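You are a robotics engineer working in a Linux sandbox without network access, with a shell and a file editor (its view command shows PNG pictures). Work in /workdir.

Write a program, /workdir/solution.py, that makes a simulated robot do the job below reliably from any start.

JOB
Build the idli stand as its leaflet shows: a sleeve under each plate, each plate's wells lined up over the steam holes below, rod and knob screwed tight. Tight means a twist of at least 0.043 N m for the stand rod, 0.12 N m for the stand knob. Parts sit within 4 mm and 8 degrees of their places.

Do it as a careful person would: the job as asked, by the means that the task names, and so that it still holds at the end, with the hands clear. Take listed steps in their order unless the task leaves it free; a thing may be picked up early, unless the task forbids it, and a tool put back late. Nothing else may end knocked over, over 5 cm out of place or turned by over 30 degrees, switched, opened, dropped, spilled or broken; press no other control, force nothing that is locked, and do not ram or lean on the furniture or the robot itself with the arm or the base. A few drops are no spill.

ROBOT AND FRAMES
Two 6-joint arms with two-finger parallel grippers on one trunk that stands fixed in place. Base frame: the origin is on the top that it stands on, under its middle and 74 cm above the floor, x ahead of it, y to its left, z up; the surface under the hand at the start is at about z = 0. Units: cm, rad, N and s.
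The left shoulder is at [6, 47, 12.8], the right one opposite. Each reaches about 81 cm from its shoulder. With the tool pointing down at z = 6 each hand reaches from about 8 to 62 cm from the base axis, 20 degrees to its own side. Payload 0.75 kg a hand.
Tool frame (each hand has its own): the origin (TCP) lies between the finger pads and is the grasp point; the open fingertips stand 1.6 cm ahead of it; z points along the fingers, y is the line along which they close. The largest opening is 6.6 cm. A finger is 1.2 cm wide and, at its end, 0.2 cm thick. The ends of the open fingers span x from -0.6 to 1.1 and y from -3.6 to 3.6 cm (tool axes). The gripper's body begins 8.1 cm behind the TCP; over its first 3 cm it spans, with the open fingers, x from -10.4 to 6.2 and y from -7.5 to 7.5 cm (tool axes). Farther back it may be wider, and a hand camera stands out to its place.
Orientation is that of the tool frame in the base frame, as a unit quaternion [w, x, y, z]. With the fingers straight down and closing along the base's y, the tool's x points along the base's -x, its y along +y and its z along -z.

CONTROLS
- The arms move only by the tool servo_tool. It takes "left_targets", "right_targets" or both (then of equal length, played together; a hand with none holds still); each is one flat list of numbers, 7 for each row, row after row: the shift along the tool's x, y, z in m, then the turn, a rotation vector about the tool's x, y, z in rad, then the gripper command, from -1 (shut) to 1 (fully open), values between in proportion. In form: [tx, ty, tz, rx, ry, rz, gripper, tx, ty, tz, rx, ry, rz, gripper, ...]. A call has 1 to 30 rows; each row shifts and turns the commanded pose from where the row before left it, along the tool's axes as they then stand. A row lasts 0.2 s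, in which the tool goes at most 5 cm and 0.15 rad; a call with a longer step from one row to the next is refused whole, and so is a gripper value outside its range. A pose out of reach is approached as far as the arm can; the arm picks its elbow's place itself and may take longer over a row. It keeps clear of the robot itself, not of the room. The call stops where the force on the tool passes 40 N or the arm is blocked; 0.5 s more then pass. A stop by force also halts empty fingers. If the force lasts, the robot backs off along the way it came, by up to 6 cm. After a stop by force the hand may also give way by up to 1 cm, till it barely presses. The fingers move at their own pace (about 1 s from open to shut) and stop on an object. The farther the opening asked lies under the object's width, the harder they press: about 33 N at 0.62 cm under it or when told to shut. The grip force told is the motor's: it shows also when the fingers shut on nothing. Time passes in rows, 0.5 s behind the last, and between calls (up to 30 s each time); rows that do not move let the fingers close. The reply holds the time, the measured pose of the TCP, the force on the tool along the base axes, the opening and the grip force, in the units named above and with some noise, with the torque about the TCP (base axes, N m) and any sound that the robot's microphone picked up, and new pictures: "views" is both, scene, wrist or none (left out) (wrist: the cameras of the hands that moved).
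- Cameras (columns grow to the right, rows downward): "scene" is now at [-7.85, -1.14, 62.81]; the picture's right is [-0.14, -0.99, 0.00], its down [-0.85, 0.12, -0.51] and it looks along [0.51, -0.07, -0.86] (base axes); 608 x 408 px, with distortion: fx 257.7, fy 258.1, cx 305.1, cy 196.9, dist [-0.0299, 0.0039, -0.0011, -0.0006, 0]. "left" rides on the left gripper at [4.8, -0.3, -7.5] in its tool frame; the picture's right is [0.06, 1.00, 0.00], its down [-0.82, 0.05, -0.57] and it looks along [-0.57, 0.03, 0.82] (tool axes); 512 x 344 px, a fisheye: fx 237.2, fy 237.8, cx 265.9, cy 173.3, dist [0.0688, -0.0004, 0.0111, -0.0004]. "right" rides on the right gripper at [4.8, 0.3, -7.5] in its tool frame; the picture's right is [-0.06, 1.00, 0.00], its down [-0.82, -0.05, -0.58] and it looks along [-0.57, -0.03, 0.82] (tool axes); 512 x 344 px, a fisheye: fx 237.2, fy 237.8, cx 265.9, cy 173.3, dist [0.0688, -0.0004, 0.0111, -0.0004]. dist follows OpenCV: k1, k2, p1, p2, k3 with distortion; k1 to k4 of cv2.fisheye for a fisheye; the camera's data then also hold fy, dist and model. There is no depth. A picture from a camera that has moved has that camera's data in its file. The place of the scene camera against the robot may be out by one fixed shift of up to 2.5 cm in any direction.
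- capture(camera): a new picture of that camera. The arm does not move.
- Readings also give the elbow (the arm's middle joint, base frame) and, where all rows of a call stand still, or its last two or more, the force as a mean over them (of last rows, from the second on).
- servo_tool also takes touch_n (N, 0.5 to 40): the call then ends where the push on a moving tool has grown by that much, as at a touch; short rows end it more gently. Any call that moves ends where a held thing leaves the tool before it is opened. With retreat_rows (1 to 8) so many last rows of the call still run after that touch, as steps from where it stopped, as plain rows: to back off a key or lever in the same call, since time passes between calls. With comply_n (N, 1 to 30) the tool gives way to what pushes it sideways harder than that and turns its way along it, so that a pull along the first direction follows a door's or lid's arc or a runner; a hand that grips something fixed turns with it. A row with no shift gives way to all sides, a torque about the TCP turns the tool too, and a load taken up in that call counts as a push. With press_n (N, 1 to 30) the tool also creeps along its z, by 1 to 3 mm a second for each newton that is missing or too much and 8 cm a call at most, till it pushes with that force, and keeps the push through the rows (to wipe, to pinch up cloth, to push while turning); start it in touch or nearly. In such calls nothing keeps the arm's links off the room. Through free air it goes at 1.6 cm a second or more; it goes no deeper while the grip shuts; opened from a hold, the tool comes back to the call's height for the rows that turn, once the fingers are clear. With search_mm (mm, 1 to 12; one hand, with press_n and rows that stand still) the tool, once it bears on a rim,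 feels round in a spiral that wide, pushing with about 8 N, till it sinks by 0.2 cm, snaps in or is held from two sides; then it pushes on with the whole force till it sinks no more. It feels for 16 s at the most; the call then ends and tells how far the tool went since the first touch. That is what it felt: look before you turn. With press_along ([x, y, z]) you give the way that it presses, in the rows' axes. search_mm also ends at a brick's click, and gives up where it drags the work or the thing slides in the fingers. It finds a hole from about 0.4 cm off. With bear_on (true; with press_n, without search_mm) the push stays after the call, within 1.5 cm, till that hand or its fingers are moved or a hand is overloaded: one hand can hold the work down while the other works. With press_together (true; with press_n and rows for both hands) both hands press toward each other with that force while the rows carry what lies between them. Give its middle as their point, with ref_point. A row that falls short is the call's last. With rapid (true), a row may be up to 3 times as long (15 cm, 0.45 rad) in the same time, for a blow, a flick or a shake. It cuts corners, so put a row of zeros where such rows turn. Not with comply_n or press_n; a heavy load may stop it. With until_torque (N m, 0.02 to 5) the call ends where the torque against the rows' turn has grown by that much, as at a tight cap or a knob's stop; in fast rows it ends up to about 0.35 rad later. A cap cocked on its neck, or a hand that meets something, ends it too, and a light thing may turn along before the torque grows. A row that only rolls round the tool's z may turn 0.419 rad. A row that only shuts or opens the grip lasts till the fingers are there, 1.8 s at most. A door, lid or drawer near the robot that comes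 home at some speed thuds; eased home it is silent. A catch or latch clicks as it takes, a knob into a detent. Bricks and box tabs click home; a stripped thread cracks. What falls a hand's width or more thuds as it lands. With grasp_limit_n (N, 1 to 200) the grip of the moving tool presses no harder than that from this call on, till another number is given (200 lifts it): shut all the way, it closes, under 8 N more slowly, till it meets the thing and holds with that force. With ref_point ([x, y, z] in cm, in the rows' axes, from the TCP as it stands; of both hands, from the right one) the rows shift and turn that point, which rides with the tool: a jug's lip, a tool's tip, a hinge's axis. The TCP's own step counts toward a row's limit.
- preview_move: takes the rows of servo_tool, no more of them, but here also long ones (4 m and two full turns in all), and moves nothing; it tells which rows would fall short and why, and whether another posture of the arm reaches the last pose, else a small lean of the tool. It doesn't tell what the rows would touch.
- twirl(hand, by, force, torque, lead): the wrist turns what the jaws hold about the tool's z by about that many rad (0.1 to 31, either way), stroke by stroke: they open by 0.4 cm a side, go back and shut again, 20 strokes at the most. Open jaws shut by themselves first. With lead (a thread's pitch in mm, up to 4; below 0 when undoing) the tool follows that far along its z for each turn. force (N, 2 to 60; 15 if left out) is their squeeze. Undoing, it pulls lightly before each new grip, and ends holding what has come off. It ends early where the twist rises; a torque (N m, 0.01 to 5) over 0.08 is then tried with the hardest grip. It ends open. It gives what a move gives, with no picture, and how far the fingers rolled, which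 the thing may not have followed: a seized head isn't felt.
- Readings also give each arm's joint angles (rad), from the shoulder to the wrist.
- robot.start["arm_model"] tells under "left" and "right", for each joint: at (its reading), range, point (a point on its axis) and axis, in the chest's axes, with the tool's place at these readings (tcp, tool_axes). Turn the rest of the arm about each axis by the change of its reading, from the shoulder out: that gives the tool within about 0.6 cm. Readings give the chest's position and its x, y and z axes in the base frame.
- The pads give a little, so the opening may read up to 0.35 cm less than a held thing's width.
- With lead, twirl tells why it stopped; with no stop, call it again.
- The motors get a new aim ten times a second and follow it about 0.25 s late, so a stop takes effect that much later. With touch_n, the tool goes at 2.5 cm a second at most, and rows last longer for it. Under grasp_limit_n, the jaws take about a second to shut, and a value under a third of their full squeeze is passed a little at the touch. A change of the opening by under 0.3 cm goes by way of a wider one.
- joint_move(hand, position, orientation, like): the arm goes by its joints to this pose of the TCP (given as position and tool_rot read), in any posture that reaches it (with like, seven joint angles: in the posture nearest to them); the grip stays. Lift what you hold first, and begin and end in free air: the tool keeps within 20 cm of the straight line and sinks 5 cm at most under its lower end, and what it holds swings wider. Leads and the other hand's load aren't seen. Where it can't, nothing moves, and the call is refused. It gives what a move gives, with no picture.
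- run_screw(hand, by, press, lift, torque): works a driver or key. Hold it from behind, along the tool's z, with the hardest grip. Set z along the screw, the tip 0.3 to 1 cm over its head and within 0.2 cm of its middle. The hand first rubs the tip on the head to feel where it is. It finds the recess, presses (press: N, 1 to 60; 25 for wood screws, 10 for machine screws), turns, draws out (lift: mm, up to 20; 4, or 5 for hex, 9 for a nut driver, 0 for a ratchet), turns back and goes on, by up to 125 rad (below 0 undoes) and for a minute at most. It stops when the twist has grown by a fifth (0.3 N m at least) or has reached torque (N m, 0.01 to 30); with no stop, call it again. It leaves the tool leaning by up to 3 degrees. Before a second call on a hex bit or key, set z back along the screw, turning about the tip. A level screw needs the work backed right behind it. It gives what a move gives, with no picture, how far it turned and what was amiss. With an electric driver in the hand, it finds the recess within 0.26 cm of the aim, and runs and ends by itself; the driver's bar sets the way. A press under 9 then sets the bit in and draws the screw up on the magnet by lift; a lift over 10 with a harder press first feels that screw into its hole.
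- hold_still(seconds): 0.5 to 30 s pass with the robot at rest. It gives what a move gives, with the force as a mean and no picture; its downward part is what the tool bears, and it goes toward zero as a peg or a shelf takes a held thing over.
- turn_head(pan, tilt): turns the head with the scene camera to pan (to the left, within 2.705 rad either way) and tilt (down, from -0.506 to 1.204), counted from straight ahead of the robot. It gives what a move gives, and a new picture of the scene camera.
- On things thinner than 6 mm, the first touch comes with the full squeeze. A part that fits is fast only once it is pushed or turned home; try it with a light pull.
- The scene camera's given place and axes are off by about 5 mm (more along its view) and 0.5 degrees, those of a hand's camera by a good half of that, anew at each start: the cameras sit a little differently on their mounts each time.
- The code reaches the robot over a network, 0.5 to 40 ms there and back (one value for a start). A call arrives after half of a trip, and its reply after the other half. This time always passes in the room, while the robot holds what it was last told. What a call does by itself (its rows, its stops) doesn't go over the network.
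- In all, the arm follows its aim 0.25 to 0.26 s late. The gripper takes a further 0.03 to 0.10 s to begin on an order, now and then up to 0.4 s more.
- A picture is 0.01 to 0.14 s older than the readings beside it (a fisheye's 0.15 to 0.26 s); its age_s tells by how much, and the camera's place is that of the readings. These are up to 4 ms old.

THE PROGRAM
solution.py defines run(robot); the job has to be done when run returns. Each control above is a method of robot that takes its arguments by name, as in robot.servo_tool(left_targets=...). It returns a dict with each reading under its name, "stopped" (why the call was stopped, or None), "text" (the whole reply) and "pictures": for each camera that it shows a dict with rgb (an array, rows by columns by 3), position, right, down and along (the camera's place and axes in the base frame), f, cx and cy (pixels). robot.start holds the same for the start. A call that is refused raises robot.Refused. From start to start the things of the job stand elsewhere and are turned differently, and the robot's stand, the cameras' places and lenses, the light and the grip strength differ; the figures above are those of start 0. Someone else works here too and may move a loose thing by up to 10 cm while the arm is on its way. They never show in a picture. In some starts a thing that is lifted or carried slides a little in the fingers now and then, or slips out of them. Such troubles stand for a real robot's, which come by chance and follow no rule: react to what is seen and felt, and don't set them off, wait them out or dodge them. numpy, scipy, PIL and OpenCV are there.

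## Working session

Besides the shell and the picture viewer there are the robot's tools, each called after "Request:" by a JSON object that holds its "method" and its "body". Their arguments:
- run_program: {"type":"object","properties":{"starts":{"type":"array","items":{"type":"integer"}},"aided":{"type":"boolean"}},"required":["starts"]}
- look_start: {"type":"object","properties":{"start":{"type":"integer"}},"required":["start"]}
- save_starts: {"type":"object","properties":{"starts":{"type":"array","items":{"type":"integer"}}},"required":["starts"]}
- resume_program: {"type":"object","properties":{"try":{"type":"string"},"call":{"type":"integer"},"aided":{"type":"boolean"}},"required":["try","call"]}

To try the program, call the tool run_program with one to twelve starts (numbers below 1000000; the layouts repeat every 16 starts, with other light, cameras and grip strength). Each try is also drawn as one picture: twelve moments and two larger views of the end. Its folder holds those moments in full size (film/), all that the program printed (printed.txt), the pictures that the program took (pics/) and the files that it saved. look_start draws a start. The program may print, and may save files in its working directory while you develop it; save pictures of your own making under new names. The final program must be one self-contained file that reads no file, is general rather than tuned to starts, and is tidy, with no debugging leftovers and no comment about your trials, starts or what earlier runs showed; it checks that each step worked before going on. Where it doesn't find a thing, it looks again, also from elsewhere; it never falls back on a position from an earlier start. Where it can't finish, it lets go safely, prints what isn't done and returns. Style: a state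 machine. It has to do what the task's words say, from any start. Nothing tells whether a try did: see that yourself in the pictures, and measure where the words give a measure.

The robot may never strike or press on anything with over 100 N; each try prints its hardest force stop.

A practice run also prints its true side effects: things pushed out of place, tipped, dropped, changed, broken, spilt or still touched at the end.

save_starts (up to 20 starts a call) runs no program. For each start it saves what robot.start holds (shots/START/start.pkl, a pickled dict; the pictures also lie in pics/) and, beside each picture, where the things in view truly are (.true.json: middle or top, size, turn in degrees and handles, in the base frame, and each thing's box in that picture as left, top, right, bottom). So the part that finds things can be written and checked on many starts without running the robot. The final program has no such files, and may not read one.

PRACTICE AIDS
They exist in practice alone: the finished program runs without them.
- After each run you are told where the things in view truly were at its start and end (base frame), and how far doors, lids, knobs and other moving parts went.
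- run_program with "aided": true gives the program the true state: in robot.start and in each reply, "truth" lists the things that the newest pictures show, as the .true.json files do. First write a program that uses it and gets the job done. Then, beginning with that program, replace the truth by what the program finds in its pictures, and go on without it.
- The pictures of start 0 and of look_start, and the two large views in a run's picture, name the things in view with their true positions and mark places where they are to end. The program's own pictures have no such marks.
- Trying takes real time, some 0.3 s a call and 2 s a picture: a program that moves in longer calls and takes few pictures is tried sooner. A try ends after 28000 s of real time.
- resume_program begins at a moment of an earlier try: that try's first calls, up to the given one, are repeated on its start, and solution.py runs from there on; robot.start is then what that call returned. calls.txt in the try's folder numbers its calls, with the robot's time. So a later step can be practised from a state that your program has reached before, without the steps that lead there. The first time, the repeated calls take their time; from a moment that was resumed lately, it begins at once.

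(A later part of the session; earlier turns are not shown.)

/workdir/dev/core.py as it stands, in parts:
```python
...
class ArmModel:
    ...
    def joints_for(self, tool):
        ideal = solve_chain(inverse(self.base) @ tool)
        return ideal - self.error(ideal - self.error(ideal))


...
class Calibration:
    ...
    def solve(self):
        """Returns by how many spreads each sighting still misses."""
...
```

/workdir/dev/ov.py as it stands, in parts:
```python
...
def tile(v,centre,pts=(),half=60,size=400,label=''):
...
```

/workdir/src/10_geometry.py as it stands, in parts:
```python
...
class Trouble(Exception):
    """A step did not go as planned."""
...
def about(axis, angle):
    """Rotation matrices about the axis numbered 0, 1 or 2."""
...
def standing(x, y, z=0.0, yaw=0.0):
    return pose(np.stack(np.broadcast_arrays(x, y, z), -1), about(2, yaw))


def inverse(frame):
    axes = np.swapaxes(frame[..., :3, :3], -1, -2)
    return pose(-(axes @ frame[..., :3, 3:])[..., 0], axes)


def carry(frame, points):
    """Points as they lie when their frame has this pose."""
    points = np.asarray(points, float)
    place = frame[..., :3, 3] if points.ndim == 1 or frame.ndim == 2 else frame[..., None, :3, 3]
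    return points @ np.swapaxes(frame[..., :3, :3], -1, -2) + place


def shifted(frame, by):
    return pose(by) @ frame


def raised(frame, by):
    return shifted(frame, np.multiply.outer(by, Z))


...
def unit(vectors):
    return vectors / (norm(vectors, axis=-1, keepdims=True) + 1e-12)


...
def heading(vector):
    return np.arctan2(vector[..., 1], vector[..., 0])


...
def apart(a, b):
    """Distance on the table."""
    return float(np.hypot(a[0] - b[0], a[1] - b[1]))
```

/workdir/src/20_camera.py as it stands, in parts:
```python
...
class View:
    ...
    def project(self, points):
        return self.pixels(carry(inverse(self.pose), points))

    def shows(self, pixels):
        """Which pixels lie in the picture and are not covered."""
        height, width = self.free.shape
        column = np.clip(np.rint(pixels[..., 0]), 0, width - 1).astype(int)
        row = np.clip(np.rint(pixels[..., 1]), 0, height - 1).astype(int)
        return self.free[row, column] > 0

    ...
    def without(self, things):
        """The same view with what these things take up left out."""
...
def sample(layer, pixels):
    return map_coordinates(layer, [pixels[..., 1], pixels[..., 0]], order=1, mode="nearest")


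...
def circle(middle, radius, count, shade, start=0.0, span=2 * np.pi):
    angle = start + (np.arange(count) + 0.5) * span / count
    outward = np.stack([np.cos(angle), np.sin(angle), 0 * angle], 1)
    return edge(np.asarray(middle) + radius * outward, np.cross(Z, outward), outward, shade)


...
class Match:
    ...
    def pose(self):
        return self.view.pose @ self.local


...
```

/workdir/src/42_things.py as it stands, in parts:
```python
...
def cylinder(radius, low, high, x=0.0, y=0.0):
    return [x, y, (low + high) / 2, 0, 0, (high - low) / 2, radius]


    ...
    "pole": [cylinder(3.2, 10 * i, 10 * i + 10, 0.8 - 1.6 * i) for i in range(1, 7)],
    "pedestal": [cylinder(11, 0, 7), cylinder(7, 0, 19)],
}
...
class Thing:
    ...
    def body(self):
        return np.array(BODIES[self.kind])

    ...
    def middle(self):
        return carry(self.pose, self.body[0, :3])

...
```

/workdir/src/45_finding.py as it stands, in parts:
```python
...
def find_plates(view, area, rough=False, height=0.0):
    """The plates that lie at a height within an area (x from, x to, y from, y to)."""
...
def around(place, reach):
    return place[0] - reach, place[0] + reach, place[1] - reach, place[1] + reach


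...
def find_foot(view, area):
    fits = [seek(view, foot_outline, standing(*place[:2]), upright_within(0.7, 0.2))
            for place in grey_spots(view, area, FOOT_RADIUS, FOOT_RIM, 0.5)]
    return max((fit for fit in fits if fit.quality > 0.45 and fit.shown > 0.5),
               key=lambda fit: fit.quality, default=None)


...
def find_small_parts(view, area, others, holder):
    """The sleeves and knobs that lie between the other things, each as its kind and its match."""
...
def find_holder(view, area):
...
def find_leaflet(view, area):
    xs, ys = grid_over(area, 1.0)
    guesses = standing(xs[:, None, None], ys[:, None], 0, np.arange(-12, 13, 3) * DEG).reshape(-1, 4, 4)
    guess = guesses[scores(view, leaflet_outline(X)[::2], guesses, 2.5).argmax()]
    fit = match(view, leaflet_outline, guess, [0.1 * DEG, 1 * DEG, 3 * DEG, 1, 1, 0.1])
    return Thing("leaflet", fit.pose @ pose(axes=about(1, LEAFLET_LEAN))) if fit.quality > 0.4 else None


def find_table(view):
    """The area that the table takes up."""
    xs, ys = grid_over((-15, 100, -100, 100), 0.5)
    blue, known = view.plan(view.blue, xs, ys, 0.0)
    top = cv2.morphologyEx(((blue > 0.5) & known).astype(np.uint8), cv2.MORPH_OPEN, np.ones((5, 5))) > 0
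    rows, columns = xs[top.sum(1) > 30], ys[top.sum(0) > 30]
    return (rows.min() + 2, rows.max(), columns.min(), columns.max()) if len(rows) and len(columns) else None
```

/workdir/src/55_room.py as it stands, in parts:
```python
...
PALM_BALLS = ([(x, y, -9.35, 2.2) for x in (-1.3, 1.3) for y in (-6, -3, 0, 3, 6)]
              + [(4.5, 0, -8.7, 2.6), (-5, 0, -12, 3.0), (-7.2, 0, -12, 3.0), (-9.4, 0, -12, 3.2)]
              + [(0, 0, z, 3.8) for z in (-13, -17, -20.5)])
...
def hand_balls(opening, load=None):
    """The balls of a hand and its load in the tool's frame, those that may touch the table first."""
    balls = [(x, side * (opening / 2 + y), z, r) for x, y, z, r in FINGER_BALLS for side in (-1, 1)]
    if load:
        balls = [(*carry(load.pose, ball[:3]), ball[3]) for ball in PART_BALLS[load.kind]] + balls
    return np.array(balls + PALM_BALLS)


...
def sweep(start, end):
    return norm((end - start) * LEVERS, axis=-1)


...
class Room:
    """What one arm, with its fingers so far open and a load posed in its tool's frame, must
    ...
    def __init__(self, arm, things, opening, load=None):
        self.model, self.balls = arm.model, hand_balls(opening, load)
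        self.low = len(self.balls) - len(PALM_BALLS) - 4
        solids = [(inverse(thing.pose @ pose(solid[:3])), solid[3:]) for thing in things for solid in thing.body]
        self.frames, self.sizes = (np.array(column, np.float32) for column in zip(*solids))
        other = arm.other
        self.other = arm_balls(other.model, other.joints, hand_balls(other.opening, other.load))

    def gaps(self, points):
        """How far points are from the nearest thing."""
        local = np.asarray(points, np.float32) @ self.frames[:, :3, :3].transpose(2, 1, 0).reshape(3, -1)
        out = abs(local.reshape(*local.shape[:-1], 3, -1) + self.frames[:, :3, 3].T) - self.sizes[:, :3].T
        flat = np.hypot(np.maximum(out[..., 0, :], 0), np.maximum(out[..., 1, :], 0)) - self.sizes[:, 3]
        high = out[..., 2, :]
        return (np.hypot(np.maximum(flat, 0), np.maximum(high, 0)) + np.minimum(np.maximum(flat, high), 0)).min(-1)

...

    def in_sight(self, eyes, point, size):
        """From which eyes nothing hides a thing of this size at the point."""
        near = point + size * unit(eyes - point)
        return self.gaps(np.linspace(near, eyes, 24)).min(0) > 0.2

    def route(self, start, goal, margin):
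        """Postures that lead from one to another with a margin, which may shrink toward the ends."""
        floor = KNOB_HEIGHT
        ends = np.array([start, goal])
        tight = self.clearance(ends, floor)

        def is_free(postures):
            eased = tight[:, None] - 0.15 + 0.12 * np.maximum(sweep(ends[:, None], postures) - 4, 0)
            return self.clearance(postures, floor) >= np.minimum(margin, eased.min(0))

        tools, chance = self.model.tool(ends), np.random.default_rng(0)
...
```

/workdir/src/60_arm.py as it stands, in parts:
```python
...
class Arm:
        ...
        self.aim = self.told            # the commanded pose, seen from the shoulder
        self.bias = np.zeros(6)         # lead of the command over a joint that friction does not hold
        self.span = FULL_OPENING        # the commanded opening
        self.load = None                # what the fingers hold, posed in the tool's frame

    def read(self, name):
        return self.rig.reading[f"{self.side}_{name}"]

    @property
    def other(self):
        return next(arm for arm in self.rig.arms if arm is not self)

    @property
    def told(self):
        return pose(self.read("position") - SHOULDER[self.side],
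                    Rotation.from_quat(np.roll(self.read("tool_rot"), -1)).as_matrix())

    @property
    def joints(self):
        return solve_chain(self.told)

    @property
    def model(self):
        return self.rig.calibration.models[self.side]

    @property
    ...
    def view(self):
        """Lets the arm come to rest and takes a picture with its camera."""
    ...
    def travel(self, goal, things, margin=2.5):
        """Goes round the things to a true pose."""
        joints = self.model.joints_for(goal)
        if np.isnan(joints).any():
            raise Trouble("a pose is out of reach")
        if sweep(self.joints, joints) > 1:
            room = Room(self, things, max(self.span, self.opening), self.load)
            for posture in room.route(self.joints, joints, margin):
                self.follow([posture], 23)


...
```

```bash
cd /workdir && python3 - <<'E'
p='/workdir/src/55_room.py'; s=open(p).read()
old=s[s.index("    def in_sight(self"):s.index("    def route(self")]
new='''    def sees(self, tools, points, size):
        """From which tool poses the camera shows all these points of a thing of this size."""
        eye = self.model.mount[:3, 3]
        rays = carry(inverse(tools), points) - eye
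        reach, rays = norm(rays, axis=-1, keepdims=True), unit(rays)
        local = rays @ self.model.mount[:3, :3]
        framed = (local[..., 2] > 0.64) & (abs(local[..., 1]) < 0.56)
        middles, radii = self.balls[:-len(PALM_BALLS), :3] - eye, self.balls[:-len(PALM_BALLS), 3]
        nearest = np.clip(rays @ middles.T, 0, reach)[..., None] * rays[..., None, :]
        shown = (framed & (norm(nearest - middles, axis=-1) > radii).all(-1)).all(-1)
        eyes = carry(tools[shown], eye)
        lines = np.linspace(points[0] + size * unit(eyes - points[0]), eyes, 24)
        shown[shown] = self.gaps(lines).min(0) > 0.2 if len(eyes) else False
        return shown

'''
s=s.replace(old,new)
s=s.replace("self.model, self.balls = arm.model, hand_balls(opening, load)","self.model, self.balls, self.start = arm.model, hand_balls(opening, load), arm.joints")
s=s.replace('''    def sees(self''','''    def detour(self, tools):
        """A cost for how far the arm has to go to each pose."""
        return 0.02 * np.nan_to_num(sweep(self.start, self.model.joints_for(tools)))

    def sees(self''')
s=s.replace("def route(self, start, goal, margin):\n        \"\"\"Postures that lead from one to another with a margin, which may shrink toward the ends.\"\"\"\n        floor = KNOB_HEIGHT","def route(self, goal, margin):\n        \"\"\"Postures that lead to a goal with a margin, which may shrink toward the ends.\"\"\"\n        start, floor = self.start, KNOB_HEIGHT")
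open(p,'w').write(s)
p='/workdir/src/60_arm.py'; s=open(p).read()
s=s.replace("room.route(self.joints, joints, margin)","room.route(joints, margin)")
open(p,'w').write(s)
p='/workdir/src/42_things.py'; s=open(p).read()
s=s.replace('''    "pedestal":''','''    "turning hand": [cylinder(9, 26, 30), cylinder(13, 29, 46)],
    "pedestal":''')
open(p,'w').write(s)
E
cat > src/65_plans.py <<'E'


# -------------------------------------------------------------------------------------- plans

AZIMUTHS = np.arange(24) * 15 * DEG
PAD, PINCH, TIP = np.array([[0.3, 0, 0.3], [-0.1, 0, 1.65], [1.0, 0, 1.6]])   # points of the fingers
SIGHT = unit(np.array([0, -0.25, 1]))                                        # a ray that clears them


@dataclass
class Handling:
    """How a kind of part is taken and fitted."""
    opening: float           # of the fingers as they come
    width: float             # what they read as they hold it
    release: float           # their opening as they let go
    height: float            # of the grip on the part
    tilts: tuple             # of the tool in degrees, the best first
    rim: float = 0.0         # radius of the wall by which it is pinched, if it is
    mouth: float = 0.0       # height of the lower end of its hole
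    falls: tuple = (0.0,)    # how far above its seat it may be let go


HANDLING = {
    "rod": Handling(4.0, 0.7, 3.5, 15.0, (18, 12, 24)),
    "sleeve": Handling(4.2, 1.95, 3.6, 1.9, (35, 45, 25), falls=(0.8, 2, 3, 4, 5, 6, 7, 8)),
    "knob": Handling(5.0, 2.7, 4.6, 2.45, (30, 20, 40)),
    "plate": Handling(2.0, 0.0, 1.6, 1.55, (30, 20, 40), PLATE_RADIUS - PLATE_WALL / 2, 1.2),
    "foot": Handling(2.0, 0.0, 1.6, 0.45, (35, 25, 45), FOOT_RADIUS - FOOT_WALL / 2),
}
LYING_TILTS = (-25, -15, -35, 0, 35, 45)
END_OVER_END = pose(SLEEVE_HEIGHT * Z, about(0, np.pi))


def pointing(azimuths, tilts):
    """Tool poses, by azimuth and tilt, whose fingers lean from straight down toward the azimuth."""
    return pose(axes=about(2, np.asarray(azimuths)[..., None]) @ about(1, -np.array(tilts) * DEG) @ DOWN)


def placed(tools, point, place):
    """The tool poses shifted so that a point of the tool lies at a place."""
    return shifted(tools, place - carry(tools, point))


def backed_off(tools):
    """From where the camera looks at what the fingers are to take."""
    return raised(tools @ pose(-6 * Z), 2)


def grips(part):
    """The tool poses in which a part can be held, and a cost for each."""
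    way = HANDLING[part.kind]
    if part.upright:
        tools, place = pointing(AZIMUTHS, way.tilts), carry(part.pose, way.height * Z)
    else:
        tools = pointing(heading(part.pose[:, 2]) + np.array([0, np.pi]), LYING_TILTS)
        place = carry(part.pose, (SLEEVE_HEIGHT / 2 if part.kind == "sleeve" else way.height) * Z)
    if way.rim:
        tools = np.array([placed(tools, PINCH + side * way.rim * Y, place) for side in (-1, 1)])
        tools = raised(tools, place[2] - carry(tools, TIP)[..., 2])
    else:
        tools = placed(tools, PAD, place)
        lowest = np.minimum(carry(tools, TIP), carry(tools, PINCH))[..., 2] - part.bottom
        tools = shifted(tools, tools[..., :3, 2] * (np.maximum(0.25 - lowest, 0) / tools[..., 2, 2])[..., None])
    liking = np.broadcast_to(0.6 * np.arange(tools.shape[-3]), tools.shape[:-2])
    return tools.reshape(-1, 4, 4), liking.ravel()


def grip_costs(arm, part, things):
    """The grips on a part that an arm can look at, take and lift it from, and their costs."""
    tools, cost = grips(part)
    room = Room(arm, [thing for thing in things if thing is not part], HANDLING[part.kind].opening)
    stages = np.array([tools, raised(tools, 3), raised(tools, 7), backed_off(tools)])
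    cost = cost + room.cost(stages, 0.3).max(0) + room.detour(tools)
    cost += 3 * ~room.sees(stages[-1], part.middle[None], 3)
    return tools[np.isfinite(cost)], cost[np.isfinite(cost)]


def fit_costs(arm, kind, holds, seats, entry, things):
    """For each hold on a part and each of its possible seats: the cost of bringing it there from
    the height at which it enters, and how far above the seat it has to be let go."""
    way = HANDLING[kind]
    above = entry - seats[0, 2, 3]
    heights = np.unique([*np.minimum(way.falls, max(above, way.falls[0])), above / 2, above, above + 3.5])[::-1]
    heights = heights[heights >= way.falls[0]]
    tools = raised(seats[:, None] @ inverse(holds)[:, None, None], heights)
    costs = Room(arm, things, way.release).cost(tools, 0.3)
    passed = np.isfinite(costs).cumprod(-1).astype(bool)
    fall = np.where(passed, heights, np.inf).min(-1)
    cost = np.where(passed, costs, 0).sum(-1) / np.maximum(passed.sum(-1), 1) + 0.4 * np.minimum(fall, 99)
    return np.where(fall <= min(way.falls[-1], max(above, way.falls[0])), cost, np.inf), fall


def vantages(arm, things, points, distance, tilts, size, least=1.5):
    """Tool poses from which an arm's camera looks at the first of these points, and their costs."""
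    room = Room(arm, things, arm.span, arm.load)
    tools = placed(pointing(AZIMUTHS, tilts), carry(arm.model.mount, distance * SIGHT), points[0]).reshape(-1, 4, 4)
    cost = room.cost(tools, least) + room.detour(tools) + np.tile(0.5 * np.arange(len(tilts)), len(AZIMUTHS))
    return tools, np.where(room.sees(tools, points, size), cost, np.inf)


def viewpoints(arm, things, tool, points, size):
    """Poses near a tool pose, and turned like it, from which the camera sees the points, and their costs."""
    room, steps = Room(arm, things, max(arm.span, arm.opening), arm.load), np.arange(-14, 15, 2)
    shifts = np.array(list(itertools.product(steps, steps, (-2, 0, 2, 4))))
    tools = shifted(tool, shifts)
    rays = carry(tools, arm.model.mount[:3, 3]) - points[0]
    cost = (room.cost(tools, 1.3) + 0.2 * norm(shifts, axis=1) + 0.3 * norm(rays, axis=1)
            + 8 * np.maximum(unit(rays)[:, 2] - 0.65, 0))
    return tools, np.where(room.sees(tools, points, size), cost, np.inf)


def cheapest(choices, cost, what):
    if not np.isfinite(cost).any():
        raise Trouble(f"there is no way to {what}")
    return choices[np.argmin(cost)]


def two_sides(arm, tools, cost, point):
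    """The two tool poses, the nearer first, that best give the place of a point."""
    tools, cost = tools[np.isfinite(cost)], cost[np.isfinite(cost)]
    rays = unit(carry(tools, arm.model.mount[:3, 3]) - point)
    pairs = np.array(list(itertools.combinations(range(len(tools)), 2))).reshape(-1, 2)
    parallax = norm(np.cross(rays[pairs[:, 0]], rays[pairs[:, 1]]), axis=1) if len(pairs) else 0
    total = np.array([cost[pair].sum() for pair in pairs]) + 5 / (parallax + 1e-6)
    pair = tools[cheapest(pairs, total, "look from two sides")]
    return sorted(pair, key=lambda tool: sweep(arm.joints, arm.model.joints_for(tool)))


def intersect(guess, spread, sightings):
    """The point that agrees best with a guess and with sightings, each an eye and a point, which
    are sure across their rays and vague along them; also by how much it misses the worst ray."""
    weights, rays = [np.diag(np.asarray(spread, float) ** -2)], [unit(point - eye) for eye, point in sightings]
    weights += [(np.eye(3) - np.outer(ray, ray)) / 0.04 ** 2 + np.outer(ray, ray) / 0.6 ** 2 for ray in rays]
    points = [guess] + [point for _, point in sightings]
    best = np.linalg.solve(sum(weights), sum(weight @ point for weight, point in zip(weights, points)))
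    return best, max(norm(np.cross(best - point, ray)) for point, ray in zip(points[1:], rays))
E
cat > src/70_bench.py <<'E'


# --------------------------------------------------------------------------- what lies where

# The parts in the order in which they go on the foot, and the heights at which they come to rest.
ORDER = ["rod"] + ["sleeve", "plate"] * 6 + ["knob"]
SEATS = [1.2] + [low + 3.1 * storey for storey in range(6) for low in (BOSS_TOP, 3.4)] + [21.0]
SCREWED_IN = 0.6             # how far rod and knob sink as they are screwed tight


class Bench:
    """What is known of the things on the table."""

    def __init__(self):
        self.area = self.holder = self.leaflet = self.foot = None
        self.fittings = [Thing("mast", np.eye(4))] + [Thing("pedestal", standing(*at[:2])) for at in SHOULDER.values()]
        self.bounds = [Thing("pole", np.eye(4))]
        self.loose, self.stack = [], []
        self.rod_in_holder = True

    @property
    def things(self):
        return self.bounds + self.solids

    @property
    def solids(self):
        known = [self.holder, self.leaflet, self.foot]
        return self.fittings + [thing for thing in known if thing] + self.loose + self.stack

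    @property
    def plates(self):
        return [part for part in self.stack if part.kind == "plate"]

    @property
    def rod_top(self):
        return carry(self.stack[0].pose, ROD_LENGTH * Z)

    def besides(self, *left_out):
        return [thing for thing in self.solids if thing not in left_out]

    def move_stand(self, place):
        for thing in [self.foot] + self.stack:
            thing.pose[:2, 3] = place[:2]

    def frame(self, view):
        """Finds the table and the walls round it."""
        self.area = find_table(view)
        if not self.area:
            raise Trouble("the table is not in sight")
        _, back, right, left = self.area
        self.bounds[1:] = [Thing("wall", standing(back, 0)), Thing("wall", standing(0, right, 0, -np.pi / 2)),
                           Thing("wall", standing(0, max(left, 62), 0, np.pi / 2))]

    def survey(self, view):
        """Brings all up to date from a picture of the whole table."""
        self.holder = find_holder(view, self.area) or self.holder
        if self.holder and not self.leaflet:
            x, y, _ = self.holder.place
            self.leaflet = find_leaflet(view, (x - 6, x + 18, y - 16, y + 16))
        self.take_in(view, self.area)

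    def take_in(self, view, area):
        """Brings the stand and the loose parts up to date from a picture of an area."""
        area = np.clip(area, np.repeat(self.area[::2], 2), np.repeat(self.area[1::2], 2))
        self.follow_stack(view)
        fixed = self.besides(*self.loose, *([] if self.plates else [self.foot, *self.stack]))
        found = [Thing("plate", fit.pose) for fit in find_plates(view.without(fixed), area)]
        if self.rod_in_holder and self.holder:
            found.append(Thing("rod", self.holder.pose @ pose(SOCKET + BOARD[2] * Z)))
        if not self.plates:
            self.follow_foot(view.without(fixed + found), area)
        others = self.besides(self.holder, *self.loose) + found
        found += [Thing(kind, fit.pose) for kind, fit in find_small_parts(view, area, others, self.holder)]
        clear = view.without(others)
        for old in self.loose:
            twins = [new for new in found if apart(new.middle, old.middle) < new.radius + old.radius - 0.3]
            for twin in twins:
                twin.failures = old.failures * (twin.kind == old.kind)
            pixels = view.project(carry(old.pose, circle(old.body[0, :3], 0.6 * old.radius, 8, EITHER)[:, :3]) + Z)
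            bare = clear.shows(pixels).all() and sample(view.grey, pixels).mean() < 0.2
            if not twins and not bare and not (old.kind == "rod" and self.rod_in_holder):
                found.append(old)
        self.loose = found

    def follow_foot(self, view, area):
        fit = find_foot(view, area)
        if fit and not self.foot:
            self.foot = Thing("foot", standing(*fit.pose[:2, 3]))
        elif fit and apart(fit.pose[:3, 3], self.foot.place) > 0.6:
            self.move_stand(fit.pose[:3, 3])

    def follow_stack(self, view):
        if self.plates:
            top = self.plates[-1]
            fits = find_plates(view.without(self.besides(self.foot, *self.stack)), around(top.place, 20),
                               height=top.place[2])
            fit = min(fits, key=lambda fit: apart(fit.pose[:3, 3], top.place), default=None)
            if fit and apart(fit.pose[:3, 3], top.place) > 0.8:
                self.move_stand(fit.pose[:3, 3])
                top.pose = standing(*top.place, heading(fit.pose[:, 0]))
E
python3 - <<'E'
p='/workdir/src/42_things.py'; s=open(p).read()
s=s.replace('''    @property
    def upright(self):''','''    @property
    def radius(self):
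        return self.body[0, 6]

    @property
    def bottom(self):
        return self.place[2] if self.upright else self.middle[2] - self.radius

    @property
    def upright(self):''')
open(p,'w').write(s)
E
```

```text
(no output)
```

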